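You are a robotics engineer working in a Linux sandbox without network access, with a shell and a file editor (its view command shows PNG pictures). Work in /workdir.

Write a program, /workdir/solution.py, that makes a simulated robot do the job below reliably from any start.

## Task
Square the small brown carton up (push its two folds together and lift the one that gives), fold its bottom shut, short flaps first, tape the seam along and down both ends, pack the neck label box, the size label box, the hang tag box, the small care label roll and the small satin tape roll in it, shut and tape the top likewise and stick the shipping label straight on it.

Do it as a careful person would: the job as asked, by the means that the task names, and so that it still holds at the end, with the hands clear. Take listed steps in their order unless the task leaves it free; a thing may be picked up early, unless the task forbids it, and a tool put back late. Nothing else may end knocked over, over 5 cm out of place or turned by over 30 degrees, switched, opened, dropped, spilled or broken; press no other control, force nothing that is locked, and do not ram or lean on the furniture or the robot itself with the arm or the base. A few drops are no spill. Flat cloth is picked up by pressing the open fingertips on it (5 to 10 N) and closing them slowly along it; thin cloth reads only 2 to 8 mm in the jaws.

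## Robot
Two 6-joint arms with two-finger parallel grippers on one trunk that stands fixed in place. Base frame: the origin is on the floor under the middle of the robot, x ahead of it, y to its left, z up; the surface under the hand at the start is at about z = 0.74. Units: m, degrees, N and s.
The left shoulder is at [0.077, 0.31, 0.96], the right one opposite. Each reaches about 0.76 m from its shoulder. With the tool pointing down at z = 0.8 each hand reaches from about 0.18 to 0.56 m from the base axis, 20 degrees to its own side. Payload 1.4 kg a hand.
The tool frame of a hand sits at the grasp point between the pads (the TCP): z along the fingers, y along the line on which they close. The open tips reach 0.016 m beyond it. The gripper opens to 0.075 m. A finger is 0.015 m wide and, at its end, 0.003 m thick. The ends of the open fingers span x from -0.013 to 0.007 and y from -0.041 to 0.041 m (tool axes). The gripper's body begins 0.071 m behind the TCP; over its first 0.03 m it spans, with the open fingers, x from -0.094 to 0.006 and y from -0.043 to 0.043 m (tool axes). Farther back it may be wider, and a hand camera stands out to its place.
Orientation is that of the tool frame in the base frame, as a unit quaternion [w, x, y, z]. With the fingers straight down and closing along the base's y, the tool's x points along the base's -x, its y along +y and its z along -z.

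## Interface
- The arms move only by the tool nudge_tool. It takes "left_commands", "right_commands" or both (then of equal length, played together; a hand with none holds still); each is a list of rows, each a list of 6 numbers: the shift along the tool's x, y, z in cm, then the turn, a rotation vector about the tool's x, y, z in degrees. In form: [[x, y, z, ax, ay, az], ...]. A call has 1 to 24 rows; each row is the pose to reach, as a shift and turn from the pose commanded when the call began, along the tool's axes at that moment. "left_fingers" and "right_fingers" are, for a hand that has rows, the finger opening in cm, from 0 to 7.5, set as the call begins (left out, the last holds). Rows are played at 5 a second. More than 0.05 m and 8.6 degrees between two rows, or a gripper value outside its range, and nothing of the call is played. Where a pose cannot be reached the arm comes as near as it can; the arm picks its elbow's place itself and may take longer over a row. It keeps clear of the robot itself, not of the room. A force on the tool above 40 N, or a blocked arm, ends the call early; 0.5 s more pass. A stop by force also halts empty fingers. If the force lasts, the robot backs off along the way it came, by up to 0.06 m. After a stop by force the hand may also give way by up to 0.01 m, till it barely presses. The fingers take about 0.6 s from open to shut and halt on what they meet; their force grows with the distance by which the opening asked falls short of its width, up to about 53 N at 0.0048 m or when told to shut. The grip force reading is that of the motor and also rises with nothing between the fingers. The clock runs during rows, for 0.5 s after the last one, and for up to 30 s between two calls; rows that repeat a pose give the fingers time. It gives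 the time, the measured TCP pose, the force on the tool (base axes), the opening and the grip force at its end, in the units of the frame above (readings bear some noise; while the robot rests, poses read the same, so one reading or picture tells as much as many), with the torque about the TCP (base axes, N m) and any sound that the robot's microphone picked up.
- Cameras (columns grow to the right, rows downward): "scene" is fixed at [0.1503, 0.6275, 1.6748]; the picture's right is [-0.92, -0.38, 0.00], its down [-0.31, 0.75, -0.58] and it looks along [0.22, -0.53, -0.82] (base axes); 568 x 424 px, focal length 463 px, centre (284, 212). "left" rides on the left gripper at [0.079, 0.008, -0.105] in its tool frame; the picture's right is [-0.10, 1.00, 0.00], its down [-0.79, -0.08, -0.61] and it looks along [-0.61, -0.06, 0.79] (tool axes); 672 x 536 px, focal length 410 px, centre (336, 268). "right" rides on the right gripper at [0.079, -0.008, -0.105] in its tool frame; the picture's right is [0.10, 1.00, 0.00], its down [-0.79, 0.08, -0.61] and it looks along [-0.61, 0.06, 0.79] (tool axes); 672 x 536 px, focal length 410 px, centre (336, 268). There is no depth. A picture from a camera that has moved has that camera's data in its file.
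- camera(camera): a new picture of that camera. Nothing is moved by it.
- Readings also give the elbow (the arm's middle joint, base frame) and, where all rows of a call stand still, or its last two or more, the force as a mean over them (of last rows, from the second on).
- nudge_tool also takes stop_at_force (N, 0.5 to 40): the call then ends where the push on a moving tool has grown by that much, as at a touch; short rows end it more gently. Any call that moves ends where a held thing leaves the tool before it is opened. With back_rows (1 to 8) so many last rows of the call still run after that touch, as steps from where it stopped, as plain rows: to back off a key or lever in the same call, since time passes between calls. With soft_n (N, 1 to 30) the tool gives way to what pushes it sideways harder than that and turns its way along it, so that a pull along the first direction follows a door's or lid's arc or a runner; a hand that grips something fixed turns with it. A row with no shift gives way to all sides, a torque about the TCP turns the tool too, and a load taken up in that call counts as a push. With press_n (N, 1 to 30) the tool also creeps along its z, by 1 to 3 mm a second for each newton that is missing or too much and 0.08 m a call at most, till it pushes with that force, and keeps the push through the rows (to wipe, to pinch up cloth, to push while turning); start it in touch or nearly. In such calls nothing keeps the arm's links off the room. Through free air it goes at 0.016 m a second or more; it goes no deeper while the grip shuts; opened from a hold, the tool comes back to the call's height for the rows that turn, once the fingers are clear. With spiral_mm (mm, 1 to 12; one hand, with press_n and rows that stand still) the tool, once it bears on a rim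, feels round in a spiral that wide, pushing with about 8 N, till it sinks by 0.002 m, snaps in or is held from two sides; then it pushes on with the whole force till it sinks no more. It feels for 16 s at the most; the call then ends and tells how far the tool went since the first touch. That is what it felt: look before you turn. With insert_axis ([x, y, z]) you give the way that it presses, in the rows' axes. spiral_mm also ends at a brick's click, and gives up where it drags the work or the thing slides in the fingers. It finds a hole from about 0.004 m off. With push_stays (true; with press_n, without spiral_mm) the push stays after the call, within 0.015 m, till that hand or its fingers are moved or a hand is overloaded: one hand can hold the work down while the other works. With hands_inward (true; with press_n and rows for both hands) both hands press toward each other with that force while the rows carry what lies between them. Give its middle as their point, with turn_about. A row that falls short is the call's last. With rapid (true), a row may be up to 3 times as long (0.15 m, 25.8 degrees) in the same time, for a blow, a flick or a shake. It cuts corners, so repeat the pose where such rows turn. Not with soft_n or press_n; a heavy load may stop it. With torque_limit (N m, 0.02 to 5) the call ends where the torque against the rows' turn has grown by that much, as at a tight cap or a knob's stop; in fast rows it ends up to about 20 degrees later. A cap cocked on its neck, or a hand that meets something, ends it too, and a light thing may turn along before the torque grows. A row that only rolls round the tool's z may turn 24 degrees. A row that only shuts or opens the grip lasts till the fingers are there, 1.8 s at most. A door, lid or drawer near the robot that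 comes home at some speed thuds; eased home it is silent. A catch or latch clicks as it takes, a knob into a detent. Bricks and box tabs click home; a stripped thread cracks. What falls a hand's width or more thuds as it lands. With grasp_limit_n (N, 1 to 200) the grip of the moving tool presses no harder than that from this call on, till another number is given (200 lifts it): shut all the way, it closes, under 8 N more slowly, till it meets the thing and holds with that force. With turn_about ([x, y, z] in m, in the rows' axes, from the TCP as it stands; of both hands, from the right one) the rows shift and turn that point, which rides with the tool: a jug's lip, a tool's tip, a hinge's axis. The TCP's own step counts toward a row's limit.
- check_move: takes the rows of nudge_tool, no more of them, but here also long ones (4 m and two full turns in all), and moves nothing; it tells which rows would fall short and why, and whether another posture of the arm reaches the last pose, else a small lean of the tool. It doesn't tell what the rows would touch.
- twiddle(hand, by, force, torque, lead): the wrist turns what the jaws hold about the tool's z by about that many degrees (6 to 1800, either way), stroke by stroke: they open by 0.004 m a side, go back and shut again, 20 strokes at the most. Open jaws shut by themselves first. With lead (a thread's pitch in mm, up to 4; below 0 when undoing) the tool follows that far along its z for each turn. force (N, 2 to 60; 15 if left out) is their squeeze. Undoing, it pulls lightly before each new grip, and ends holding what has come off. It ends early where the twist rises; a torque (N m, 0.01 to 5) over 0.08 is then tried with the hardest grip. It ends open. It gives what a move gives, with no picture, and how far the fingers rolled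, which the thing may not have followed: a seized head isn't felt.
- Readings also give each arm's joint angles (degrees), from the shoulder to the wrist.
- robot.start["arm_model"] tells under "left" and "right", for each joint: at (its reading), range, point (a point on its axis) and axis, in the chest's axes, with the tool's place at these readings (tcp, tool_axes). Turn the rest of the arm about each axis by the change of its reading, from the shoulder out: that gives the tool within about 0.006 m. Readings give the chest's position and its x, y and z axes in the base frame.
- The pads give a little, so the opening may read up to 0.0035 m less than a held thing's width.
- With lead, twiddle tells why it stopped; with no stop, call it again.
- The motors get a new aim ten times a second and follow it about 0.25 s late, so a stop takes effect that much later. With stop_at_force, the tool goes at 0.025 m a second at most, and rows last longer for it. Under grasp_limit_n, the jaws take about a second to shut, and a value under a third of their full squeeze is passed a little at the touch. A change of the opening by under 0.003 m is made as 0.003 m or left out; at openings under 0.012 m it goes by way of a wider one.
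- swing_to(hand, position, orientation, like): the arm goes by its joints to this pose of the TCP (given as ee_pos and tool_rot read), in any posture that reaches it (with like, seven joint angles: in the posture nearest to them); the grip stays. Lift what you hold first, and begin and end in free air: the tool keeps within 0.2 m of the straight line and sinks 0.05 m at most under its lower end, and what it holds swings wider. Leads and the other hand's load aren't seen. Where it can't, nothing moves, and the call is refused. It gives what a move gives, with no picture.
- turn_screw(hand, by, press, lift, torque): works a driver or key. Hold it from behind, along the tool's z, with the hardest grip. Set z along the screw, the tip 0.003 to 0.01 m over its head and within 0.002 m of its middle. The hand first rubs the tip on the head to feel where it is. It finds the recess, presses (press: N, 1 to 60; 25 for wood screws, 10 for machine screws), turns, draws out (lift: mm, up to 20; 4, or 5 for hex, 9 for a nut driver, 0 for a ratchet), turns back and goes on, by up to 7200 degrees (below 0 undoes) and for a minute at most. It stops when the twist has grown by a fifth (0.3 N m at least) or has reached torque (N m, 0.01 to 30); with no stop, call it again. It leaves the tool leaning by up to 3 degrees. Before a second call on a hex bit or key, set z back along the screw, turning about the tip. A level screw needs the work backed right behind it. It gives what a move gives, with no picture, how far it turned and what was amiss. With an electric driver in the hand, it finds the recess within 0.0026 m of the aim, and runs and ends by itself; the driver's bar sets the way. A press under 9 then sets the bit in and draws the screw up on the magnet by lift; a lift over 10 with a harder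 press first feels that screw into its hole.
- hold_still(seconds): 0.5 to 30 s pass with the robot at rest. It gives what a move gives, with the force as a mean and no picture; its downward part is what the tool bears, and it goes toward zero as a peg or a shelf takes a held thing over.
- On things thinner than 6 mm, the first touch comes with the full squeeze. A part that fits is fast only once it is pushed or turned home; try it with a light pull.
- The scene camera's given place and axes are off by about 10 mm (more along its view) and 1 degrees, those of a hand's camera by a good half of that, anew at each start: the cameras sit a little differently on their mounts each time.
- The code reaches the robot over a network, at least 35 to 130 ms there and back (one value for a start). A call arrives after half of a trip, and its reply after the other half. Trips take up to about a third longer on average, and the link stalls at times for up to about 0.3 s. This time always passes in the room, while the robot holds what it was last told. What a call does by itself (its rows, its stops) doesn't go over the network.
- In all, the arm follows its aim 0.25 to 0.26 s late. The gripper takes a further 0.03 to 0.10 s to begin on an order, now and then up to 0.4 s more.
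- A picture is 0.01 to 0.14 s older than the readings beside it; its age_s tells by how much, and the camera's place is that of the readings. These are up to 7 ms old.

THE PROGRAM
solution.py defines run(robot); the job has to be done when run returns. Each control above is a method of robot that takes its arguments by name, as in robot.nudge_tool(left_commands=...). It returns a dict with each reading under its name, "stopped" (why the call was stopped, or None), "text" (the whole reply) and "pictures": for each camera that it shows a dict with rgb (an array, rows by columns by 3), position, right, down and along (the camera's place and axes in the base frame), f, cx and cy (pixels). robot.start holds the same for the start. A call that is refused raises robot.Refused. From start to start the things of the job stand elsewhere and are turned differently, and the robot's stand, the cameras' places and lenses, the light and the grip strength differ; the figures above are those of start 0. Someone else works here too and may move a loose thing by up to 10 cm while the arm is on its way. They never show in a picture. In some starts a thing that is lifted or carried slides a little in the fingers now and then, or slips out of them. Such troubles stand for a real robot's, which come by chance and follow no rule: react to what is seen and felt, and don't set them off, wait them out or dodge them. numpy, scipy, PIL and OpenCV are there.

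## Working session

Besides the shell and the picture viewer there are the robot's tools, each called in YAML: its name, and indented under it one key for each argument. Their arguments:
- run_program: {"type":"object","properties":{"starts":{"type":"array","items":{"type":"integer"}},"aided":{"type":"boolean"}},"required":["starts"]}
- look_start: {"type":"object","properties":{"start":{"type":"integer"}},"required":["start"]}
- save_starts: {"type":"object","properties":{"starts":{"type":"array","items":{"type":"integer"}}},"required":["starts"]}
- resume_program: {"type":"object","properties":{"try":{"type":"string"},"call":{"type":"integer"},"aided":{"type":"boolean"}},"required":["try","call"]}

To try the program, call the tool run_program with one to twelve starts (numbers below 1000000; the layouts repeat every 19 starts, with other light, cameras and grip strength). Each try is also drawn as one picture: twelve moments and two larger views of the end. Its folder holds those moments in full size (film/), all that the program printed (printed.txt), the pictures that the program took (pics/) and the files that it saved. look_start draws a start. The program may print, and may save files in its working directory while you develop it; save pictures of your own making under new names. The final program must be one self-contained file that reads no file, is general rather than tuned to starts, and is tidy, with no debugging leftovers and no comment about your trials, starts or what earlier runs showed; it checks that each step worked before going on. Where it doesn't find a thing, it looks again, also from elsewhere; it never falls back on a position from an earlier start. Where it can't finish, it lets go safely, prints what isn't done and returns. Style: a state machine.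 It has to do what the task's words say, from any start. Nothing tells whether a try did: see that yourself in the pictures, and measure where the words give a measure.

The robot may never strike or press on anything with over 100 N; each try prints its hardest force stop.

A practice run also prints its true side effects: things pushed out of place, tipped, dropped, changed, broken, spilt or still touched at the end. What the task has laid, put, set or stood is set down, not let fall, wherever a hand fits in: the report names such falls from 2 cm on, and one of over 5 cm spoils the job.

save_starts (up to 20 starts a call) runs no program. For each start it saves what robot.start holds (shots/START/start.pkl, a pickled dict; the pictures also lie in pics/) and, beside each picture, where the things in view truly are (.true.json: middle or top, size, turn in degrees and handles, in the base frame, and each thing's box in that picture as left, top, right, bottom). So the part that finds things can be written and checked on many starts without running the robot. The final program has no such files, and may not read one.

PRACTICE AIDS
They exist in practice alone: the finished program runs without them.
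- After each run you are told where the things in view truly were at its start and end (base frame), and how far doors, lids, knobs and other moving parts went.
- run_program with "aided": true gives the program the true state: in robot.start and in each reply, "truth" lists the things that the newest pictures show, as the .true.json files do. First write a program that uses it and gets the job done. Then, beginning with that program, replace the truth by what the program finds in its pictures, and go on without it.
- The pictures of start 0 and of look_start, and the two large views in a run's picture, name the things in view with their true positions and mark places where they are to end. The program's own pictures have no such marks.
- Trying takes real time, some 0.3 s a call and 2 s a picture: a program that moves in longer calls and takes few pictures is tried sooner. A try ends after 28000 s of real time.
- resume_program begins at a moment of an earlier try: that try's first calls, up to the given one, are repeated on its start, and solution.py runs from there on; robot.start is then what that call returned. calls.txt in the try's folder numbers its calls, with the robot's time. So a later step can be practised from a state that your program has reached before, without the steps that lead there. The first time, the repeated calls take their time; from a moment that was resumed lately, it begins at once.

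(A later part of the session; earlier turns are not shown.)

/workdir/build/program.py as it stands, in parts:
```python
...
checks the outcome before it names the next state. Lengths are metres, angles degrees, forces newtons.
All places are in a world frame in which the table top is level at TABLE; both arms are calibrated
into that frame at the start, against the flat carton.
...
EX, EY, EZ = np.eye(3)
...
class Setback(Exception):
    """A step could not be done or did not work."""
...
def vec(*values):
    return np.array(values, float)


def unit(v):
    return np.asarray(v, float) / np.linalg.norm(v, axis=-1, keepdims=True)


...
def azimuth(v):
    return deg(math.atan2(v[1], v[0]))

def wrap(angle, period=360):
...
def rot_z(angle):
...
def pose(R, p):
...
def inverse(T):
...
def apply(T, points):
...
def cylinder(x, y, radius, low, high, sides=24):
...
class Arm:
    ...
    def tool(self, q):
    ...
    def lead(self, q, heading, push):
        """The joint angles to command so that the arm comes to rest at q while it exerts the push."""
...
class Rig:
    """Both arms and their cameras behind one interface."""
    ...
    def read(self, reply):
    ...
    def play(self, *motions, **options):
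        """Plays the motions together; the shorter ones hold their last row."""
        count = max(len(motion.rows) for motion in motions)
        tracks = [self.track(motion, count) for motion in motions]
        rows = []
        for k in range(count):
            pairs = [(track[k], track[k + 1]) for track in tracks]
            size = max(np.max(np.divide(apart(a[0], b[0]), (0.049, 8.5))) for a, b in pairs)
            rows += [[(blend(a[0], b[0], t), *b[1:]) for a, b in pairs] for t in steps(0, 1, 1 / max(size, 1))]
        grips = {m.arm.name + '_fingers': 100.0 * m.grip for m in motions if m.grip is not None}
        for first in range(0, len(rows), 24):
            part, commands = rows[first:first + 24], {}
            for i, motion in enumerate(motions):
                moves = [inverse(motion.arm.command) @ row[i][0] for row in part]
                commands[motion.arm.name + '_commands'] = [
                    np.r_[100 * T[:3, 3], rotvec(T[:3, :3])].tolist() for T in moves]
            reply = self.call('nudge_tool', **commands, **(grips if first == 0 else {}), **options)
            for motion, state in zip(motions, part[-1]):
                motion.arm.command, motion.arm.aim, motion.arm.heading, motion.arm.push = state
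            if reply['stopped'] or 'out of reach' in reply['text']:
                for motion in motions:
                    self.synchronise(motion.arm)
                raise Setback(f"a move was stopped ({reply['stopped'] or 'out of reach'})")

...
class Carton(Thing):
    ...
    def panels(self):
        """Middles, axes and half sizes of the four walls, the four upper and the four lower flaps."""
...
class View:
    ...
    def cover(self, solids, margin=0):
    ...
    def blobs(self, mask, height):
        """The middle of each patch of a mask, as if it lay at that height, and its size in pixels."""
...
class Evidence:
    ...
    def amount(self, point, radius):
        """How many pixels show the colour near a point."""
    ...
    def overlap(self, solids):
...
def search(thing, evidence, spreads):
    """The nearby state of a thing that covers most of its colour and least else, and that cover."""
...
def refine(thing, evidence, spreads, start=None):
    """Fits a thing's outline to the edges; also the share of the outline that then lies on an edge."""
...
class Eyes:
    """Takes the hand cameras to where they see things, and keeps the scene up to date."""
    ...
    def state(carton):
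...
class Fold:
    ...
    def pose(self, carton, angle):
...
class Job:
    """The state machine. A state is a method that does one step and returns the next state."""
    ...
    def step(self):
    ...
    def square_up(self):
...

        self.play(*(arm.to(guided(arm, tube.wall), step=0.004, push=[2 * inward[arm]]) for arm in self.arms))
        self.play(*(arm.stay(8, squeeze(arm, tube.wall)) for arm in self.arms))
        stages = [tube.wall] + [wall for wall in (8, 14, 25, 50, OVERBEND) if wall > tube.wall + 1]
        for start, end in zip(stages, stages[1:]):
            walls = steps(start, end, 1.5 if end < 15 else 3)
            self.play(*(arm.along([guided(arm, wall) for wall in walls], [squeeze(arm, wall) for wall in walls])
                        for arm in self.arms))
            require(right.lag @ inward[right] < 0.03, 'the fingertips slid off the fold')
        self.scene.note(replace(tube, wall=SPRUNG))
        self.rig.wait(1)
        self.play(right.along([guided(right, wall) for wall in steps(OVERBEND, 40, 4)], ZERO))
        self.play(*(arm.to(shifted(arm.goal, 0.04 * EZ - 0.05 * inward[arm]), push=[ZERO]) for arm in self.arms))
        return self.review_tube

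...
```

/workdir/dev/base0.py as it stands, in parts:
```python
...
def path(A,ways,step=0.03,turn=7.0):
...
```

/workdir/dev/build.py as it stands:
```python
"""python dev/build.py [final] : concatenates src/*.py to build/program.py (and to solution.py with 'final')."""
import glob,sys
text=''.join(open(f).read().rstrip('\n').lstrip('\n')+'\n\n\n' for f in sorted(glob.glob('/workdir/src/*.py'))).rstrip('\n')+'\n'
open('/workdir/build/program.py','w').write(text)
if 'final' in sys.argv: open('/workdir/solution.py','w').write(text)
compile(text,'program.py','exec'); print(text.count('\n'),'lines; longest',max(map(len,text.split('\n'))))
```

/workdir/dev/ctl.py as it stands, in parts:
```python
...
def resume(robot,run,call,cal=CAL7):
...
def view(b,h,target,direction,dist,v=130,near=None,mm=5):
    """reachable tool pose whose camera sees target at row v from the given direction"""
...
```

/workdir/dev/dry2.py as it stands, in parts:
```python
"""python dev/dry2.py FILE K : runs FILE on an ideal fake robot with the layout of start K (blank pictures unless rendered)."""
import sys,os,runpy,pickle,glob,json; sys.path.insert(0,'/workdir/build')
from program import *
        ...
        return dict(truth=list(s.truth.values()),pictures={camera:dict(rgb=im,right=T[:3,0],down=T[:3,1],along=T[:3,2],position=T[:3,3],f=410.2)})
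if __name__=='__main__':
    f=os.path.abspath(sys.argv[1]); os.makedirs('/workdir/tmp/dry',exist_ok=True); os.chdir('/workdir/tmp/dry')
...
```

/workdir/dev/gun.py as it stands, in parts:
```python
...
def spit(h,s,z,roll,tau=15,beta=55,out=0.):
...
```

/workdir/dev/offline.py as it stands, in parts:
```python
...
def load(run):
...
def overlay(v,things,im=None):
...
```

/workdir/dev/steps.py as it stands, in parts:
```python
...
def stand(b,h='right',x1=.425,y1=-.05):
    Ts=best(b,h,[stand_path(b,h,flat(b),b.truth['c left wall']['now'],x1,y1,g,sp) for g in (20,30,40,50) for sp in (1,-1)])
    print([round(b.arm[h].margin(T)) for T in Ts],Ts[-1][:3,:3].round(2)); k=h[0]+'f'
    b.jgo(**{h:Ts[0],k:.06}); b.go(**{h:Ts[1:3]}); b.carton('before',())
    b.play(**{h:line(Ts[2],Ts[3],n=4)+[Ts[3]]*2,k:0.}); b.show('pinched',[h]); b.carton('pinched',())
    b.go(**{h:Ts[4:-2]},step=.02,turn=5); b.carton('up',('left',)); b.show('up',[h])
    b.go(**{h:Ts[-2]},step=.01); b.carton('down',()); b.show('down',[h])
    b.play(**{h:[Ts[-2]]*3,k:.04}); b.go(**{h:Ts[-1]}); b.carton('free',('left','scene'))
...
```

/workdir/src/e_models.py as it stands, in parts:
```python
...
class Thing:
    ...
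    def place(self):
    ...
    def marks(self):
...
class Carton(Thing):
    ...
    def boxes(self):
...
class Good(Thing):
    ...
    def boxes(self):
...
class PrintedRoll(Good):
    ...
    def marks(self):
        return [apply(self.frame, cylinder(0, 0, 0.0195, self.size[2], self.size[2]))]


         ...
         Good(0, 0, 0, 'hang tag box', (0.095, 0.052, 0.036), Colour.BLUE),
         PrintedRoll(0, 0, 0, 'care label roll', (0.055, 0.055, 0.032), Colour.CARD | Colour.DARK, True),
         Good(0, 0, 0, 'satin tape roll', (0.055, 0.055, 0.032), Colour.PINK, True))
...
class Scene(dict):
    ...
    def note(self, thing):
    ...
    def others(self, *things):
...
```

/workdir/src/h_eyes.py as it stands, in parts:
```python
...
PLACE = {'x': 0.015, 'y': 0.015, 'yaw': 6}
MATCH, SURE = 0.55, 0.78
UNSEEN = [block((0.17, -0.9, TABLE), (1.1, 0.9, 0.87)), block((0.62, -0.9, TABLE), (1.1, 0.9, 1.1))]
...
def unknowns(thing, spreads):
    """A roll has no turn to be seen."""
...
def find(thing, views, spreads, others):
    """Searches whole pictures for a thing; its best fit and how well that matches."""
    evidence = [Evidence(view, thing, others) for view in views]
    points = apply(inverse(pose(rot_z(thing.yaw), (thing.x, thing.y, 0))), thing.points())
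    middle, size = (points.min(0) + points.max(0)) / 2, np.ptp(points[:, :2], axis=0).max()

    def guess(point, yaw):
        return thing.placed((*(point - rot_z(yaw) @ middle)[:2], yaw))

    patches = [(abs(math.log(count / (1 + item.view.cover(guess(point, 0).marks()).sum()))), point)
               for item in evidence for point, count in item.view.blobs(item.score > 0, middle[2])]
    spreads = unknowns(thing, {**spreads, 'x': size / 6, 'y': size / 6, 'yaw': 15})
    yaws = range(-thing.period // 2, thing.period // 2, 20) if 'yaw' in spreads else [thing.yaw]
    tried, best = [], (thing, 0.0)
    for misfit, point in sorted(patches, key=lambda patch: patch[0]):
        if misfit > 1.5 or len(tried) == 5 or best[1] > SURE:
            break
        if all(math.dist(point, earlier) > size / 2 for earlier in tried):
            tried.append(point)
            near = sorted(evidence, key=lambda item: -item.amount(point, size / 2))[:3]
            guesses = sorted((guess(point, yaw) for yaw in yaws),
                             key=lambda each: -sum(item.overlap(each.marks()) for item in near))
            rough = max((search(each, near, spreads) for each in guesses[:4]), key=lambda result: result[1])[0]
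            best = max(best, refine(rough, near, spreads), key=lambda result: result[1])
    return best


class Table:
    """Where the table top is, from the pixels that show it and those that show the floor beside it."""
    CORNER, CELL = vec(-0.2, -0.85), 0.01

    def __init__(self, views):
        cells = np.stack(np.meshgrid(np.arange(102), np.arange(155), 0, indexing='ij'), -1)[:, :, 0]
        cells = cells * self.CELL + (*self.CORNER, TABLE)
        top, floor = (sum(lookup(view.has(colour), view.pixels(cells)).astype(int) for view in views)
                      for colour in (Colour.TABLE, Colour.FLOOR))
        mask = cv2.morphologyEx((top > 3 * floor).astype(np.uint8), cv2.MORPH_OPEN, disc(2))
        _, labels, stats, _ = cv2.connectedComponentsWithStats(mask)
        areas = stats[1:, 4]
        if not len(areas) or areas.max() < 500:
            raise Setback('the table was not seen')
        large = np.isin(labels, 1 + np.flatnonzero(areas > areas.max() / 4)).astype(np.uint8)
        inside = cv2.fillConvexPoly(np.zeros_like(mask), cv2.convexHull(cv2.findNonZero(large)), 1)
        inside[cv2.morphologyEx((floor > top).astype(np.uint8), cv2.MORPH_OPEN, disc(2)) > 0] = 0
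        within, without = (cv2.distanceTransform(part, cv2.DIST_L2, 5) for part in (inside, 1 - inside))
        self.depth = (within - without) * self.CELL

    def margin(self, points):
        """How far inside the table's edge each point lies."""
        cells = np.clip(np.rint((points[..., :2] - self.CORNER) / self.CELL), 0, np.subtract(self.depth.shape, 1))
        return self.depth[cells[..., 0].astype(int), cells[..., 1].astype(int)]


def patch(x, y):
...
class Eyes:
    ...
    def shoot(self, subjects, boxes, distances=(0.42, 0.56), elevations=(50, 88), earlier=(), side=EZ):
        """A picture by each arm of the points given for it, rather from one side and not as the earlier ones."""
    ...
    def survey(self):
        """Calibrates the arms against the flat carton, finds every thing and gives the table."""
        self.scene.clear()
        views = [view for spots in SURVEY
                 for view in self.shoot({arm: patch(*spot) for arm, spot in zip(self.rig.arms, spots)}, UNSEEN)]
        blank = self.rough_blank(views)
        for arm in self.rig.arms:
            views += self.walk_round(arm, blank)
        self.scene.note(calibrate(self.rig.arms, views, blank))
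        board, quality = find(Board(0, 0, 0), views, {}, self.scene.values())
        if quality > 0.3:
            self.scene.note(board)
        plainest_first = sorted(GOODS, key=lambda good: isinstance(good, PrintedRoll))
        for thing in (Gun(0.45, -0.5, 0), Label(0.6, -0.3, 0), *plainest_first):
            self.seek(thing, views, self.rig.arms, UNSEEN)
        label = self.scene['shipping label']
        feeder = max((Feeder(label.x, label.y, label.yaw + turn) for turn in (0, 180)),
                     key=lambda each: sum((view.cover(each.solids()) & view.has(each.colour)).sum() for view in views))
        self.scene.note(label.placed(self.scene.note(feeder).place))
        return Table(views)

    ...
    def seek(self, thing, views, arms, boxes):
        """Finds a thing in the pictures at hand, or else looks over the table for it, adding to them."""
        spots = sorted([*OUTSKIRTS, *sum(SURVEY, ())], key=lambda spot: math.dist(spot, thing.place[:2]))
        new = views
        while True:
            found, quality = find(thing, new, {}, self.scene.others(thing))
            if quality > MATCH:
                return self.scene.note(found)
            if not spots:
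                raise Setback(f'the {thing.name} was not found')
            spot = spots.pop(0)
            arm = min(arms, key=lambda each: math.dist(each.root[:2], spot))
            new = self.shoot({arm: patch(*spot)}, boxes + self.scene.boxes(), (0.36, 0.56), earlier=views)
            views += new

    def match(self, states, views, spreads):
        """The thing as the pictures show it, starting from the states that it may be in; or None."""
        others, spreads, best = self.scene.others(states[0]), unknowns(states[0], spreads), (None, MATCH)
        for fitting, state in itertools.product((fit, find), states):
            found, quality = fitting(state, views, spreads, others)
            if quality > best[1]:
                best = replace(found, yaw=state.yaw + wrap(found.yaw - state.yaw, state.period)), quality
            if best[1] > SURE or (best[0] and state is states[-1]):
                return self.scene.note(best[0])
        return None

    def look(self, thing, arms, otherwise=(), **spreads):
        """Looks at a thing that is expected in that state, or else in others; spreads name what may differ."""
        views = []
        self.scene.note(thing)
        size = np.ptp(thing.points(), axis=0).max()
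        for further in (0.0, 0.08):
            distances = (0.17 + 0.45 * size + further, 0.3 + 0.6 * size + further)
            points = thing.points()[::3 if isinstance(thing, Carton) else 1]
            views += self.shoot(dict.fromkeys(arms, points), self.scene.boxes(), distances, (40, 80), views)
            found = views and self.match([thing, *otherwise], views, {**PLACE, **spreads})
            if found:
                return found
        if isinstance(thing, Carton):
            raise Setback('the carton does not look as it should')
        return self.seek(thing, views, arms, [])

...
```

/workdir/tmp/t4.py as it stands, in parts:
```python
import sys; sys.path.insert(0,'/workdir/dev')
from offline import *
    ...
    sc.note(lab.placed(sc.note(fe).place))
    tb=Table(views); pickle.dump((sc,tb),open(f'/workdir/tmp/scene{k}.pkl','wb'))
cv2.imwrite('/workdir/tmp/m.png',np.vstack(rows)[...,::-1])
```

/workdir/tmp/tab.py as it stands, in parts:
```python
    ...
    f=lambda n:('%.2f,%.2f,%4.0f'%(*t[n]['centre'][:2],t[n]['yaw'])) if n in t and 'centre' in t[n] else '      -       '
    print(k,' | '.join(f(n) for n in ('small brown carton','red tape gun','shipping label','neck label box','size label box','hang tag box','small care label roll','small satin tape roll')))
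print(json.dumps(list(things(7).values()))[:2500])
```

View /workdir/tmp/m.png

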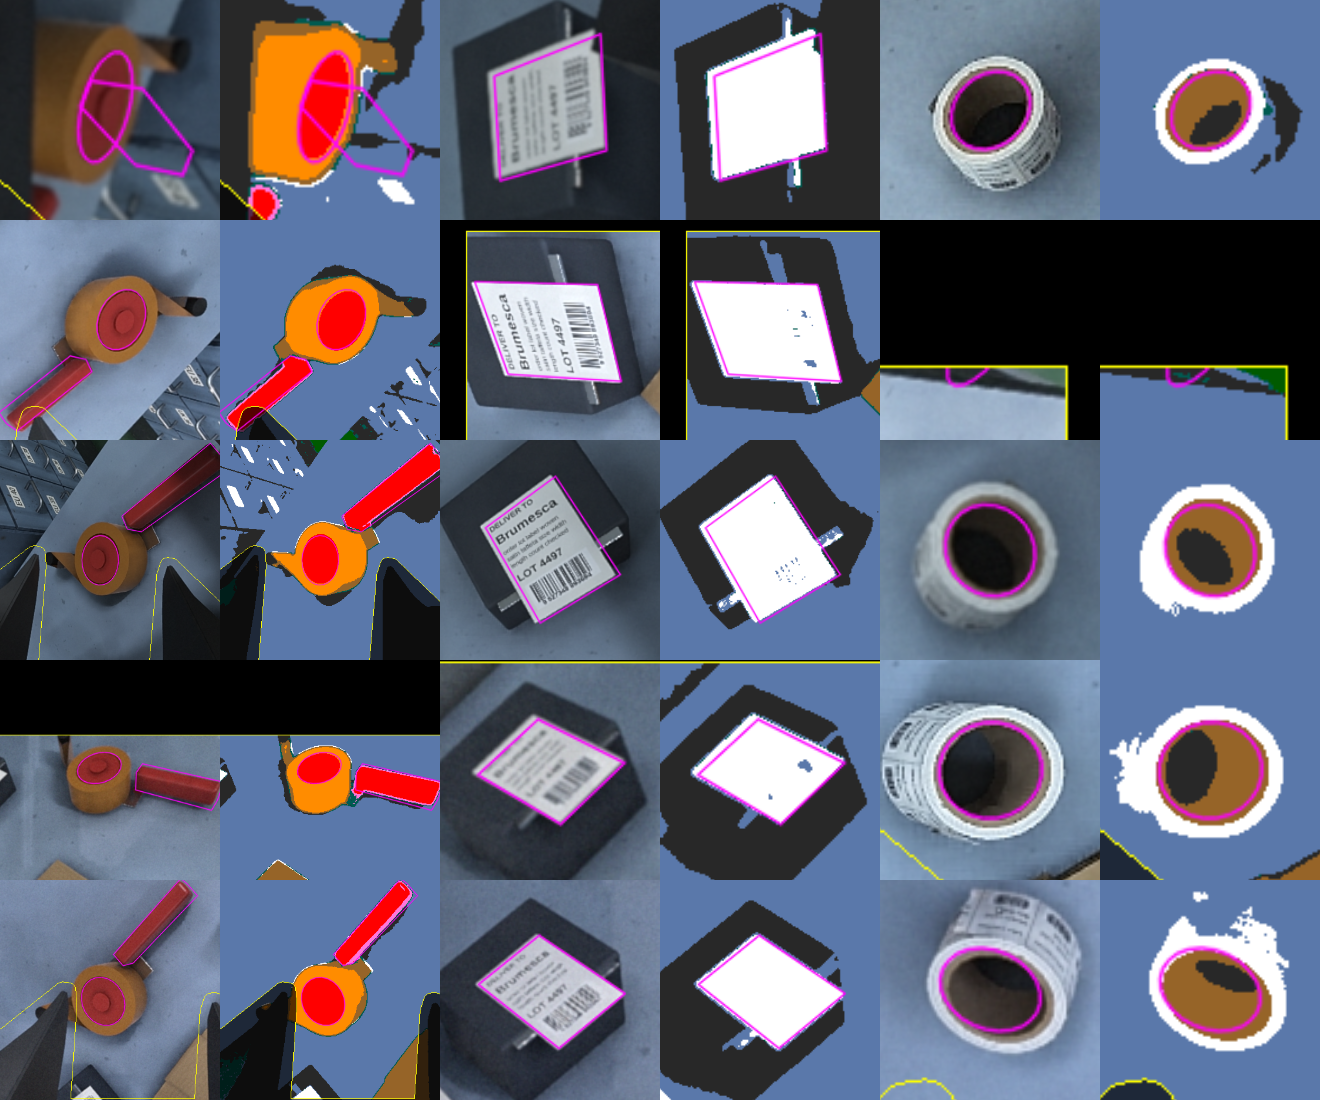

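```bash
cd /workdir && python - <<'E'
p='src/h_eyes.py'; s=open(p).read()
a=s.index("    patches = [(abs(math.log"); b=s.index("class Table:")
s=s[:a]+'''    def promise(point):
        near = sorted(evidence, key=lambda item: -item.amount(point, size / 2))[:3]
        guesses = [guess(point, yaw) for yaw in yaws]
        covers = [sum(item.overlap(each.marks()) for item in near) for each in guesses]
        order = np.argsort(covers)[::-1]
        area = sum(item.view.cover(guesses[order[0]].marks()).sum() for item in near)
        return max(covers) / (1 + area), [guesses[k] for k in order[:4]], near

    spreads = unknowns(thing, {**spreads, 'x': size / 6, 'y': size / 6, 'yaw': 15})
    yaws = range(-thing.period // 2, thing.period // 2, 20) if 'yaw' in spreads else [thing.yaw]
    patches = [(abs(math.log(count / (1 + item.view.cover(guess(point, 0).marks()).sum()))), point)
               for item in evidence for point, count in item.view.blobs(item.score > 0, middle[2])]
    spots, best = [], (thing, 0.0)
    for misfit, point in sorted(patches, key=lambda patch: patch[0]):
        if misfit < 1.5 and len(spots) < 30 and all(math.dist(point, spot) > size / 3 for spot in spots):
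            spots.append(point)
    for _, guesses, near in sorted(map(promise, spots), key=lambda lead: -lead[0])[:4]:
        rough = max((search(each, near, spreads) for each in guesses), key=lambda result: result[1])[0]
        best = max(best, refine(rough, near, spreads), key=lambda result: result[1])
        if best[1] > SURE:
            break
    return best


'''+s[b:]
a=s.index("        new = views\n"); b=s.index("    def match(self")
s=s[:a]+'''        new, others = views, self.scene.others(thing)
        while True:
            found, quality = find(thing, new, {}, others)
            if HINT < quality < SURE:
                closer = self.inspect(found, [nearest(found.place[:2])], boxes, earlier=views)
                found, quality = find(thing, closer, {}, others)
                views += closer
            if quality > MATCH:
                return self.scene.note(found)
            if not spots:
                raise Setback(f'the {thing.name} was not found')
            spot = spots.pop(0)
            new = self.shoot({nearest(spot): patch(*spot)}, boxes + self.scene.boxes(), (0.36, 0.56), earlier=views)
            views += new

    def inspect(self, thing, arms, boxes, further=0.0, earlier=()):
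        """Pictures of a thing from as near as shows the whole of it."""
        points = thing.points()[::3 if isinstance(thing, Carton) else 1]
        size = np.ptp(points, axis=0).max()
        distances = (0.17 + 0.45 * size + further, 0.3 + 0.6 * size + further)
        return self.shoot(dict.fromkeys(arms, points), boxes + self.scene.boxes(), distances, (40, 80), earlier)

'''+s[b:]
s=s.replace('''adding to them."""
        spots = sorted(''','''adding to them."""
        def nearest(spot):
            return min(arms, key=lambda arm: math.dist(arm.root[:2], spot))

        spots = sorted(''')
s=s.replace('''        size = np.ptp(thing.points(), axis=0).max()
        for further in (0.0, 0.08):
            distances = (0.17 + 0.45 * size + further, 0.3 + 0.6 * size + further)
            points = thing.points()[::3 if isinstance(thing, Carton) else 1]
            views += self.shoot(dict.fromkeys(arms, points), self.scene.boxes(), distances, (40, 80), views)
''','''        for further in (0.0, 0.08):
            views += self.inspect(thing, arms, [], further, views)
''')
s=s.replace("MATCH, SURE = 0.55, 0.78","HINT, MATCH, SURE = 0.3, 0.55, 0.75").replace("if quality > 0.3:","if quality > HINT:")
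open(p,'w').write(s)
p='src/e_models.py'; s=open(p).read()
s=s.replace("cylinder(0, 0, 0.0195,","cylinder(0, 0, 0.021,")
open(p,'w').write(s)
E
python dev/build.py && python tmp/t4.py 1 5 6 8 11 | grep -E "gun|ship|care|board"
```

```text
2421 lines; longest 123
1 board 0.96 [ 510.98 -374.87  -42.31] None 0.2
1 tape gun 0.58 [  -5.48 -679.91   47.63] None 0.5
1 shipping label 0.61 [ 199.82 -528.31  -66.07] ([0.194, -0.531], -156.0) 0.9
1 care label roll 0.1 [208.64 234.01   0.  ] ([0.555, -0.107], -15.0) 2.0
5 board 0.89 [ 766.55 -104.96   -3.65] None 0.3
5 tape gun 0.68 [ 482.65 -607.1   -13.19] ([0.489, -0.601], -10.0) 0.6
5 shipping label 0.71 [ 624.15 -416.27  -27.74] ([0.627, -0.404], -117.0) 1.1
5 care label roll 0.88 [403.17  84.37   0.  ] ([0.397, 0.094], -67.0) 2.1
6 board 0.81 [625.86 234.51  -4.28] None 0.3
6 tape gun 0.86 [ 331.74 -423.07   -9.13] ([0.321, -0.42], -8.0) 0.4
6 shipping label 0.53 [ 513.03 -226.66   -1.95] ([0.502, -0.223], -92.0) 0.9
6 care label roll 0.15 [ 497.76 -143.32    0.  ] ([0.389, 0.331], -14.0) 2.0
8 board 0.62 [818.64 -28.38   2.12] None 0.3
8 tape gun 0.65 [ 579.62 -509.85    5.92] ([0.575, -0.51], 8.0) 0.8
8 shipping label 0.85 [ 791.36 -368.33   -2.75] ([0.786, -0.368], -92.0) 1.1
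8 care label roll 0.17 [ 132.71 -239.85    0.  ] ([0.528, 0.102], 179.0) 2.0
11 board 0.88 [ 645.43 -107.39    0.99] None 0.3
11 tape gun 0.8 [ 379.15 -491.23  -11.78] ([0.382, -0.491], -11.0) 0.4
11 shipping label 0.61 [ 596.79 -409.02  -13.31] ([0.599, -0.407], -103.0) 0.9
11 care label roll 0.21 [ 570.51 -430.1     0.  ] ([0.385, 0.277], 178.0) 1.8
```

```bash
cd /workdir && sed -i 's/(0.055, 0.055, 0.032), Colour.CARD | Colour.DARK, True)/(0.055, 0.055, 0.032), Colour.CARD, True)/' src/e_models.py && python dev/build.py && python tmp/t4.py 1 5 6 8 11 | grep -E "care"
```

```text
2421 lines; longest 123
1 care label roll 0.88 [ 561.32 -106.25    0.  ] ([0.555, -0.107], -15.0) 1.6
5 care label roll 0.88 [403.17  84.37   0.  ] ([0.397, 0.094], -67.0) 2.0
6 care label roll 0.88 [403.05 334.53   0.  ] ([0.389, 0.331], -14.0) 1.7
8 care label roll 0.89 [535.34 103.46   0.  ] ([0.528, 0.102], 179.0) 1.9
11 care label roll 0.89 [388.42 278.59   0.  ] ([0.385, 0.277], 178.0) 1.5
```

```bash
cd /workdir && cat > dev/dry3.py <<'E'
"""python dev/dry3.py K.. : whole Job on an ideal fake robot, scenes from tmp/sceneK.pkl; looks return what is expected."""
import sys,os,time,traceback; sys.path.insert(0,'/workdir/dev'); sys.path.insert(0,'/workdir/build')
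import program as P
from dry2 import *
np.set_printoptions(suppress=True,precision=3,linewidth=200)
class Fake3(Fake):
    block=None; pics=0
    def nudge_tool(s,**k):
        for h in s.T:
            if k.get(h+'_fingers')==0 and s.block: k[h+'_fingers']=s.block*100
        return super().nudge_tool(**k)
    def reply(s):
        r=super().reply()
        if s.rig:
            for a in s.rig.arms: pass
        return r
def dry(k,verbose=True):
    R=Fake3(k%19); job=P.Job(R); R.rig=job.rig; sc,tb=pickle.load(open(f'/workdir/tmp/scene{k}.pkl','rb'))
    def survey():
        job.scene.update(sc); return tb
    job.eyes.survey=survey
    def photo(arm): R.pics+=1; return type('V',(),dict(camera=arm.tool(arm.aim)@arm.lens,arm=arm))()
    job.rig.photograph=photo
    job.eyes.match=lambda states,views,spreads: job.scene.note(states[0])
    def share(points,normal,colour,arm):
        job.eyes.shoot({arm: points}, job.scene.boxes(), (0.2, 0.36), (20, 85), side=3 * unit(normal + EZ)); return 1.0
    job.eyes.share=share
    job.check_lag=lambda *a: None
    play=job.rig.play
    def ideal(*m,**o):
        play(*m,**o)
        for a in job.arms: a.q=a.aim
    job.rig.play=ideal
    take=job.take
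    def take2(arm,T,width,*a,**kw):
        R.block=width
        try: take(arm,T,width,*a,**kw)
        finally: R.block=None
    job.take=take2
    req=P.require
    def require(c,t):
        if not c and not any(w in t for w in ('missed','slid off','no label')): req(c,t)
    P.require=require
    out=[]; n=0
    while job.state:
        name=job.state.__name__; t0,c0=R.t,time.process_time(); b=sum(job.setbacks.values())
        job.step(); out.append(f'{name} {R.t-t0:.0f}s/{time.process_time()-c0:.1f}')
        if name=='survey':
            L=job.layout; print(k,'blank',L.blank.place,'bottom',L.bottom.place,'spit',L.spit.place,'top',L.top.place,'gun',sc['tape gun'].place,'->',L.parked.place)
        if sum(job.setbacks.values())>b: n+=1
        if n>=2: break
    P.require=req
    if verbose: print(k,', '.join(out))
    print(k,'time',round(R.t),'calls',R.calls,'pics',R.pics,'done',len(job.done)); return job
if __name__=='__main__':
    for k in sys.argv[1:]:
        if k.isdigit():
            try: dry(int(k),'-q' not in sys.argv)
            except Exception: traceback.print_exc(limit=-3)
E
time python dev/dry3.py 11
```

```text
11 blank [0.43 0.   8.  ] bottom [ 0.41  0.   35.  ] spit [0.39 0.01 0.  ] top [ 0.43 -0.02 43.  ] gun [  0.379  -0.491 -11.778] -> [ 0.35  -0.5   41.408]
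11 survey 2s/0.9, clear_space 16s/0.4, clear_space 12s/0.2, clear_space 16s/0.3, clear_space 0s/0.0, drag_blank 18s/0.4, drag_blank 4s/0.3, square_up 27s/0.1, review_tube 4s/0.3, stand_up 18s/0.9, review_tube 5s/0.3, bring_to_station 25s/0.4, review_station 4s/0.2, bring_to_station 0s/0.0, park_gun 15s/0.2, park_gun 2s/0.1, fold_short_flaps 37s/0.5, fold_far_flap 23s/0.3, fold_near_flap 20s/0.6, tape 67s/1.3, check_tape 11s/0.9, turn_over 15s/0.6, turn_over 20s/0.5, review_turn 9s/0.8, pack 24s/0.6, pack 18s/0.3, pack 18s/0.6, pack 21s/0.6, pack 21s/0.5, pack 16s/4.7, pack 22s/0.7, pack 0s/0.0, review_station 4s/0.2, bring_to_station 15s/0.1, review_station 5s/0.3, bring_to_station 0s/0.0, park_gun 3s/0.1, fold_short_flaps 42s/0.4, fold_far_flap 23s/0.1, fold_near_flap 19s/0.3, tape 63s/1.2, check_tape 12s/0.8, stick_label 51s/0.9, check_label 4s/0.1, return_gun 14s/0.2, return_gun 4s/0.1, withdraw 5s/0.0
11 time 772 calls 343 pics 65 done 6
real	0m23.677s
user	0m23.657s
sys	0m0.176s
```

```bash
cd /workdir && cat > dev/harness.py <<'E'
"""solution.py stub: harness.run(robot, resume=('061_start11', 23), until='tape', most=4). Logs to log.txt, overlays ov/, states st/."""
import sys,os,pickle,time,shutil,traceback,builtins; sys.path.insert(0,'/workdir/build'); sys.path.insert(0,'/workdir/dev')
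import program as P
from program import *
from offline import overlay,classes
np.set_printoptions(suppress=True,precision=1,linewidth=250)
def mm(v): return '('+','.join(f'{1000*x:.0f}' for x in v)+')'
def short(t):
    if t is None: return 'None'
    s=f'{t.name} {mm((t.x,t.y))} {t.yaw:.1f}'
    if isinstance(t,Carton): s+=f' {t.stance} w{t.wall:.0f} n{t.near:.0f} f{t.far:.0f} r{t.right:.0f} l{t.left:.0f}'
    return s
class Spy:
    def __init__(s,robot):
        s.robot,s.Refused,s.start=robot,robot.Refused,robot.start; s.calls=0; s.t=robot.start['time_s']; s.truth={}; s.last=robot.start; s.pics=0
        s.to_world=np.eye(4); s.f=open('log.txt','w',buffering=1)
    def log(s,*a): print(f'{s.calls:3d} {s.t:5.0f}',*a,file=s.f)
    def __getattr__(s,name):
        def call(**k):
            try: r=getattr(s.robot,name)(**k)
            except s.Refused as e: s.log('REFUSED',name,str(e)[:300]); raise
            s.calls+=1; s.pics+=name=='camera'; s.t=r.get('time_s',s.t); s.truth={t['name']:t for t in r.get('truth',[])}
            if name!='camera': s.last=r
            for l in r.get('text','').split('\n'):
                if any(w in l for w in ('heard','leant','out of reach','stopped','short')) and not l.startswith('truth'): s.log('  TEXT',l[:240])
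            return r
        return call
    def true(s,thing):
        "truth minus estimate, world frame"
        T=next((v for n,v in s.truth.items() if n.endswith(thing.name) and 'centre' in v),None)
        if T is None: return ''
        c=apply(s.to_world,vec(*T['centre'])); yaw=T['yaw']+azimuth(s.to_world[:3,0])
        if isinstance(thing,Carton):
            mine=min(thing.panels()[0][[0,2]],key=lambda p:math.dist(p,c)); out=f'err {mm(c-mine)} {wrap(yaw+90-thing.yaw,180):.0f} tilt {T["tilt"]}'
            for n,v in s.truth.items():
                if 'carton' in n and 'now' in v and (n.endswith('left wall') or ('flap' in n and ('top' in n)==(thing.stance=='upright'))): out+=f' {n.split()[3][0] if "flap" in n else "W"}{v["now"]:.0f}'
            return out
        return f'err {mm(c[:2]-thing.place[:2])} z{1000*c[2]:.0f} {wrap(yaw-thing.yaw+90*isinstance(thing,Label),thing.period):.0f} tilt {T.get("tilt")}'
def run(robot,resume=None,until=None,most=5,edit=None,count=999):
    spy=Spy(robot); os.makedirs('ov',exist_ok=True); os.makedirs('st',exist_ok=True); shutil.copy('/workdir/build/program.py','program.txt')
    n=0
    if resume:
        n=resume[1]; d=pickle.load(open(f'/workdir/runs/{resume[0]}/st/{n:03d}.pkl','rb')); job=d['job']
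        spy.calls,spy.to_world=d['calls'],d['to_world']; job.rig.robot=spy; job.state=getattr(job,d['state']); job.rig.read(robot.start)
        if edit: edit(job)
    else: job=Job(spy)
    def where(): return '/'.join(f.name for f in traceback.extract_stack()[:-2] if f.filename.endswith('program.py') and f.name not in('step','play','move'))+':'+str([f.lineno for f in traceback.extract_stack() if f.filename.endswith('program.py') and f.name==(job.state.__name__)][:1])
    play=Rig.play
    def logged(rig,*m,**o):
        try: play(rig,*m,**o)
        finally:
            w=where(); free='travel' in w; c=job.scene.get('carton')
            spy.log(' ',w,*(f'{x.arm.name[0].upper()} lag{mm(x.arm.lag)}'+('' if free else f' F{np.round(spy.last[x.arm.name+"_wrist_force"]).astype(int).tolist()} w{1000*x.arm.width:.1f}') for x in m),'|',spy.true(c) if c else '')
    Rig.play=logged
    seen=[0]
    def shown(kind,thing,views,r):
        spy.log('   ',kind,f'q{r[1]:.2f}',short(r[0]),'|',spy.true(r[0]),f'[ov{seen[0]}]')
        vs=sorted(views,key=lambda v:-(v.cover(r[0].marks())&v.clear).sum())[:2]
        if vs: cv2.imwrite(f'ov/{seen[0]}.jpg',np.hstack([overlay(v,[r[0]]) for v in vs])[:420,:,::-1])
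        if len(views)<5:
            keep=[(v.arm.name,v.q,v.width,v.other,v.lens,v.focal,cv2.imencode('.png',v.rgb)[1]) for v in views]
            pickle.dump((thing,r,keep,dict(job.scene),n),open(f'ov/{seen[0]}.pkl','wb'))
        seen[0]+=1; return r
    fit0,find0,share0=P.fit,P.find,Eyes.share
    P.fit=lambda t,v,s,o=(): shown('fit',t,v,fit0(t,v,s,o))
    P.find=lambda t,v,s,o: shown('find',t,v,find0(t,v,s,o))
    def share(*a):
        r=share0(*a); spy.log('    share',r,'pic',spy.pics); return r
    Eyes.share=share
    cal=P.calibrate
    def calibrate(arms,views,carton):
        pickle.dump([(v.arm.name,v.q,v.width,v.other,v.lens,v.focal,cv2.imencode('.png',v.rgb)[1]) for v in views],open('survey.pkl','wb'))
        c=cal(arms,views,carton); T=spy.truth.get('small brown carton')
        if T: spy.to_world=pose(rot_z(c.yaw),(c.x,c.y,0))@inverse(pose(rot_z(T['yaw']+90),(*T['centre'][:2],0)))
        spy.log('calibrated',short(c),T and (T['centre'],T['yaw']),*(a.offset for a in arms)); return c
    P.calibrate=calibrate
    P.print=lambda *a: (spy.log('PRINT',*a),builtins.print(f'{spy.t:.0f}',*a))
    base=sum(job.setbacks.values())
    try:
        while job.state:
            name=job.state.__name__; state,job.state,job.rig.robot=job.state,None,None
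            pickle.dump(dict(job=job,state=name,calls=spy.calls,to_world=spy.to_world),open(f'st/{n:03d}.pkl','wb')); job.state,job.rig.robot=state,spy
            spy.log(f'STATE {n} {name}')
            if name==until or sum(job.setbacks.values())-base>=most or count==0: break
            job.step(); n+=1; count-=1
            if name=='survey' and job.layout:
                L=job.layout; spy.log('LAYOUT',*(short(t)[7:24] for t in (L.blank,L.bottom,L.spit,L.top)),short(L.parked)); pickle.dump((job.scene,L.table),open('scene.pkl','wb'))
    except Exception: spy.log(traceback.format_exc()); print(traceback.format_exc(limit=-2))
    print('end',n,job.state and job.state.__name__,len(job.done))
E
cat > solution.py <<'E'
import sys
sys.path.insert(0, '/workdir/dev')
import harness
def run(robot):
    harness.run(robot, most=3)
E
time python dev/dry3.py -q 1 5 6 8
```

```text
1 blank [0.43 0.   8.  ] bottom [ 0.41  0.   35.  ] spit [0.39 0.01 0.  ] top [ 0.43 -0.02 43.  ] gun [-0.005 -0.68  47.629] -> [ 0.1   -0.7    5.711]
some goods stay close to the carton
park_gun: the right hand cannot reach a pose
park_gun: the right hand cannot reach a pose
1 time 194 calls 98 pics 22 done 1
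5 blank [0.45 0.   8.  ] bottom [ 0.41  0.   35.  ] spit [0.41 0.01 0.  ] top [ 0.43 -0.02 43.  ] gun [  0.483  -0.607 -13.186] -> [ 0.475 -0.6   40.137]
pack: the neck label box is out of reach
pack: the neck label box is out of reach
5 time 406 calls 186 pics 36 done 2
6 blank [ 0.33 -0.08  0.  ] bottom [ 0.41  0.   35.  ] spit [0.35 0.01 0.  ] top [ 0.41  0.02 35.  ] gun [ 0.332 -0.423 -9.126] -> [ 0.325 -0.475 42.56 ]
stick_label: the right hand cannot reach a pose
stick_label: the right hand cannot reach a pose
6 time 646 calls 286 pics 57 done 4
8 blank [ 0.47 -0.02  0.  ] bottom [ 0.43 -0.02 35.  ] spit [0.45 0.01 0.  ] top [ 0.45 -0.02 43.  ] gun [ 0.58  -0.51   5.917] -> [ 0.525 -0.5   52.727]
fold_far_flap: the right hand cannot reach a pose
fold_far_flap: the right hand cannot reach a pose
8 time 290 calls 131 pics 22 done 1
real	1m3.210s
user	1m2.905s
sys	0m0.412s
```

run_program:
  starts: [11,7,3]
  aided: true

```text
start 11: the program ran to its end; ended at 163 s after 103 calls; force stops 0; side effects: none; picture: runs/061_start11/film.png
truly, at the start (base frame, m): small brown carton middle [0.417, -0.082, 0.742], turned -86.0 degrees; neck label box middle [0.559, 0.243, 0.757], turned 61.0 degrees; small brown carton inside top [0.372, -0.085, 0.818], turned -86.0 degrees; size label box middle [0.266, 0.254, 0.755], turned -112.0 degrees; hang tag box middle [0.353, 0.115, 0.758], turned 98.0 degrees; small care label roll middle [0.385, 0.277, 0.756], turned 178.0 degrees; small satin tape roll middle [0.517, 0.112, 0.756], turned 46.0 degrees; shipping label middle [0.599, -0.407, 0.815], turned -103.0 degrees; red tape gun middle [0.382, -0.491, 0.769], turned -11.0 degrees; small brown carton left bottom flap middle [0.33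, -0.052, 0.748], turned to 0.0 degrees (shut 90.0, open 0.0); small brown carton right bottom flap middle [0.343, -0.272, 0.744], turned to -0.0 degrees (shut 90.0, open 0.0); small brown carton left wall middle [0.414, -0.047, 0.748], turned to 2.0 degrees (shut 90.0, open 0.0); small brown carton back bottom flap middle [0.337, -0.237, 0.751], turned to 0.0 degrees (shut 90.0, open 0.0); small brown carton front bottom flap middle [0.328, -0.088, 0.742], turned to 0.0 degrees (shut 90.0, open 0.0); small brown carton right wall middle [0.428, -0.267, 0.744], turned to 2.0 degrees (shut 90.0, open 0.0); small brown carton left top flap middle [0.499, -0.042, 0.748], turned to 0.0 degrees (shut 90.0, open 0.0)
truly, at the end (base frame, m): neck label box middle [0.559, 0.243, 0.757], turned 61.0 degrees; small brown carton inside top [0.372, -0.085, 0.818], turned -86.0 degrees; size label box middle [0.266, 0.254, 0.755], turned -112.0 degrees; hang tag box middle [0.466, 0.351, 0.758], turned 158.0 degrees; small care label roll middle [0.385, 0.277, 0.756], turned 178.0 degrees; small satin tape roll middle [0.517, 0.112, 0.756], turned 46.0 degrees; shipping label middle [0.599, -0.407, 0.815], turned -103.0 degrees; small brown carton left bottom flap middle [0.33, -0.052, 0.748], turned to 0.0 degrees (shut 90.0, open 0.0); small brown carton left wall middle [0.414, -0.047, 0.748], turned to 2.0 degrees (shut 90.0, open 0.0); small brown carton front bottom flap middle [0.328, -0.088, 0.742], turned to 0.0 degrees (shut 90.0, open 0.0); red tape gun middle [0.382, -0.491, 0.769], turned -11.0 degrees; small brown carton left top flap middle [0.499, -0.042, 0.748], turned to 0.0 degrees (shut 90.0, open 0.0); small brown carton front top flap middle [0.505, -0.076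, 0.742], turned to 0.0 degrees (shut 90.0, open 0.0); small brown carton right bottom flap middle [0.343, -0.272, 0.744], turned to -0.0 degrees (shut 90.0, open 0.0); small brown carton back bottom flap middle [0.337, -0.237, 0.751], turned to 0.0 degrees (shut 90.0, open 0.0); small brown carton right wall middle [0.428, -0.267, 0.744], turned to 2.0 degrees (shut 90.0, open 0.0)
truly, parts that move: small brown carton left bottom flap turns from 90 (shut) to 0 (open) degrees: 0 at the start, 0 to 0 on the way, 0 at the end; small brown carton right bottom flap turns from 90 (shut) to 0 (open) degrees: -0 at the start, -0 to -0 on the way, -0 at the end; small brown carton left wall turns from 90 (shut) to 0 (open) degrees: 2 at the start, 2 to 2 on the way, 2 at the end; small brown carton back bottom flap turns from 90 (shut) to 0 (open) degrees: 0 at the start, 0 to 0 on the way, 0 at the end; small brown carton front bottom flap turns from 90 (shut) to 0 (open) degrees: 0 at the start, 0 to 0 on the way, 0 at the end; small brown carton right wall turns from 90 (shut) to 0 (open) degrees: 2 at the start, 2 to 2 on the way, 2 at the end; small brown carton left top flap turns from 90 (shut) to 0 (open) degrees: 0 at the start, 0 to 0 on the way, 0 at the end; small brown carton back wall turns from 90 (shut) to 0 (open) degrees: 178 at the start, 178 to 178 on the way, 178 at the end
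117 clear_space: the care label roll is not where it was
142 clear_space: the care label roll is not where it was
159 clear_space: the care label roll is not where it was
end 5 clear_space 0

start 7: the program ran to its end; ended at 121 s after 74 calls; force stops 1, the hardest at 40 N; side effects: none; picture: runs/061_start7/film.png
truly, at the start (base frame, m): small brown carton middle [0.335, -0.004, 0.742], turned -87.0 degrees; neck label box middle [0.322, 0.181, 0.757], turned -19.0 degrees; small brown carton inside top [0.29, -0.006, 0.818], turned -87.0 degrees; size label box middle [0.365, 0.431, 0.755], turned -167.0 degrees; hang tag box middle [0.584, 0.002, 0.758], turned -90.0 degrees; small care label roll middle [0.416, 0.265, 0.756], turned -94.0 degrees; small satin tape roll middle [0.654, 0.303, 0.756], turned -13.0 degrees; shipping label middle [0.667, -0.318, 0.815], turned -88.0 degrees; small brown carton front bottom flap middle [0.246, -0.008, 0.742], turned to 0.0 degrees (shut 90.0, open 0.0); small brown carton left bottom flap middle [0.248, 0.027, 0.748], turned to 0.0 degrees (shut 90.0, open 0.0); small brown carton left wall middle [0.333, 0.032, 0.748], turned to 2.0 degrees (shut 90.0, open 0.0); small brown carton back bottom flap middle [0.254, -0.158, 0.751], turned to 0.0 degrees (shut 90.0, open 0.0); small brown carton back wall middle [0.343, -0.153, 0.751], turned to 178.0 degrees (shut 90.0, open 0.0); small brown carton left top flap middle [0.418, 0.036, 0.748], turned to 0.0 degrees (shut 90.0, open 0.0); small brown carton front top flap middle [0.423, 0.001, 0.742], turned to 0.0 degrees (shut 90.0, open 0.0); small brown carton back top flap middle [0.431, -0.148, 0.751], turned to 0.0 degrees (shut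 90.0, open 0.0)
truly, at the end (base frame, m): small brown carton middle [0.335, -0.004, 0.742], turned -87.0 degrees; neck label box middle [0.564, 0.195, 0.757], turned -12.0 degrees; small brown carton inside top [0.29, -0.006, 0.818], turned -87.0 degrees; size label box middle [0.365, 0.431, 0.755], turned -167.0 degrees; hang tag box middle [0.584, 0.002, 0.758], turned -90.0 degrees; small care label roll middle [0.416, 0.265, 0.756], turned -94.0 degrees; small satin tape roll middle [0.654, 0.303, 0.756], turned -13.0 degrees; shipping label middle [0.667, -0.318, 0.815], turned -88.0 degrees; small brown carton left top flap middle [0.418, 0.036, 0.748], turned to 0.0 degrees (shut 90.0, open 0.0); small brown carton front top flap middle [0.423, 0.001, 0.742], turned to 0.0 degrees (shut 90.0, open 0.0); small brown carton left wall middle [0.333, 0.032, 0.748], turned to 2.0 degrees (shut 90.0, open 0.0); leaflet middle [0.785, 0.004, 0.873], turned -100.0 degrees; red tape gun middle [0.435, -0.449, 0.769], turned 11.0 degrees; small brown carton left bottom flap middle [0.248, 0.027, 0.748], turned to 0.0 degrees (shut 90.0, open 0.0); small brown carton right wall middle [0.345, -0.189, 0.744], turned to 2.0 degrees (shut 90.0, open 0.0); small brown carton back top flap middle [0.431, -0.148, 0.751], turned to 0.0 degrees (shut 90.0, open 0.0)
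truly, parts that move: small brown carton front bottom flap turns from 90 (shut) to 0 (open) degrees: 0 at the start, 0 to 0 on the way, 0 at the end; small brown carton left bottom flap turns from 90 (shut) to 0 (open) degrees: 0 at the start, 0 to 0 on the way, 0 at the end; small brown carton left wall turns from 90 (shut) to 0 (open) degrees: 2 at the start, 2 to 2 on the way, 2 at the end; small brown carton back bottom flap turns from 90 (shut) to 0 (open) degrees: 0 at the start, 0 to 0 on the way, 0 at the end; small brown carton back wall turns from 90 (shut) to 0 (open) degrees: 178 at the start, 178 to 178 on the way, 178 at the end; small brown carton left top flap turns from 90 (shut) to 0 (open) degrees: 0 at the start, 0 to 0 on the way, 0 at the end; small brown carton front top flap turns from 90 (shut) to 0 (open) degrees: 0 at the start, 0 to 0 on the way, 0 at the end; small brown carton back top flap turns from 90 (shut) to 0 (open) degrees: 0 at the start, 0 to 0 on the way, 0 at the end
104 clear_space: the neck label box is not where it was
110 clear_space: the neck label box is not where it was
116 clear_space: the neck label box is not where it was
end 4 clear_space 0

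start 3: the program ran to its end; ended at 243 s after 136 calls; force stops 0; side effects: ship carton front bottom is still touched; picture: runs/061_start3/film.png
truly, at the start (base frame, m): small brown carton middle [0.42, -0.015, 0.742], turned -90.0 degrees; neck label box middle [0.3, 0.376, 0.757], turned -133.0 degrees; small brown carton inside top [0.375, -0.015, 0.818], turned -90.0 degrees; size label box middle [0.315, 0.215, 0.755], turned 57.0 degrees; hang tag box middle [0.492, 0.145, 0.758], turned -1.0 degrees; small care label roll middle [0.595, 0.227, 0.756], turned 124.0 degrees; small satin tape roll middle [0.611, -0.019, 0.756], turned -65.0 degrees; shipping label middle [0.583, -0.345, 0.815], turned -90.0 degrees; small brown carton back bottom flap middle [0.331, -0.165, 0.751], turned to 0.0 degrees (shut 90.0, open 0.0); small brown carton front bottom flap middle [0.331, -0.015, 0.742], turned to 0.0 degrees (shut 90.0, open 0.0); small brown carton left bottom flap middle [0.335, 0.02, 0.748], turned to 0.0 degrees (shut 90.0, open 0.0); small brown carton right bottom flap middle [0.335, -0.2, 0.744], turned to -0.0 degrees (shut 90.0, open 0.0); small brown carton back wall middle [0.42, -0.165, 0.751], turned to 178.0 degrees (shut 90.0, open 0.0); small brown carton left wall middle [0.42, 0.02, 0.748], turned to 2.0 degrees (shut 90.0, open 0.0); small brown carton right wall middle [0.42, -0.2, 0.744], turned to 2.0 degrees (shut 90.0, open 0.0); small brown carton back top flap middle [0.509, -0.165, 0.751], turned to 0.0 degrees (shut 90.0, open 0.0)
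truly, at the end (base frame, m): small brown carton middle [0.293, 0.05, 0.816], turned -62.0 degrees; neck label box middle [0.3, 0.376, 0.757], turned -133.0 degrees; small brown carton inside top [0.278, -0.016, 0.873], turned -62.0 degrees; size label box middle [0.527, 0.297, 0.755], turned 30.0 degrees; hang tag box middle [0.408, 0.325, 0.758], turned 34.0 degrees; small care label roll middle [0.595, 0.227, 0.756], turned 124.0 degrees; small satin tape roll middle [0.611, -0.019, 0.756], turned -65.0 degrees; shipping label middle [0.583, -0.345, 0.815], turned -90.0 degrees; small brown carton left bottom flap middle [0.216, 0.015, 0.897], turned to 0.0 degrees (shut 90.0, open 0.0); small brown carton back bottom flap middle [0.287, -0.126, 0.827], turned to -0.8 degrees (shut 90.0, open 0.0); small brown carton left wall middle [0.29, 0.055, 0.897], turned to 44.9 degrees (shut 90.0, open 0.0); small brown carton back wall middle [0.365, -0.084, 0.826], turned to 135.1 degrees (shut 90.0, open 0.0); small brown carton left top flap middle [0.365, 0.095, 0.897], turned to -0.9 degrees (shut 90.0, open 0.0); small brown carton front bottom flap middle [0.215, 0.008, 0.816], turned to 0.8 degrees (shut 90.0, open 0.0); small brown carton back top flap middle [0.444, -0.042, 0.827], turned to -0.8 degrees (shut 90.0, open 0.0); small brown carton right bottom flap middle [0.293, -0.129, 0.746], turned to 1.1 degrees (shut 90.0, open 0.0)
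truly, parts that move: small brown carton back bottom flap turns from 90 (shut) to 0 (open) degrees: 0 at the start, -2.4 to 0.6 on the way, -0.8 at the end; small brown carton front bottom flap turns from 90 (shut) to 0 (open) degrees: 0 at the start, 0 to 0.8 on the way, 0.8 at the end; small brown carton left bottom flap turns from 90 (shut) to 0 (open) degrees: 0 at the start, 0 to 0 on the way, 0 at the end; small brown carton right bottom flap turns from 90 (shut) to 0 (open) degrees: -0 at the start, -0 to 3.2 on the way, 1.1 at the end; small brown carton back wall turns from 90 (shut) to 0 (open) degrees: 178 at the start, 66.7 to 178 on the way, 135.1 at the end; small brown carton left wall turns from 90 (shut) to 0 (open) degrees: 2 at the start, 2 to 113.3 on the way, 44.9 at the end; small brown carton right wall turns from 90 (shut) to 0 (open) degrees: 2 at the start, 2 to 113.3 on the way, 44.6 at the end; small brown carton back top flap turns from 90 (shut) to 0 (open) degrees: 0 at the start, -1.1 to 0 on the way, -0.8 at the end
208 review_tube: the carton does not look as it should
222 review_tube: the carton does not look as it should
236 review_tube: the carton does not look as it should
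end 12 review_tube 0
```

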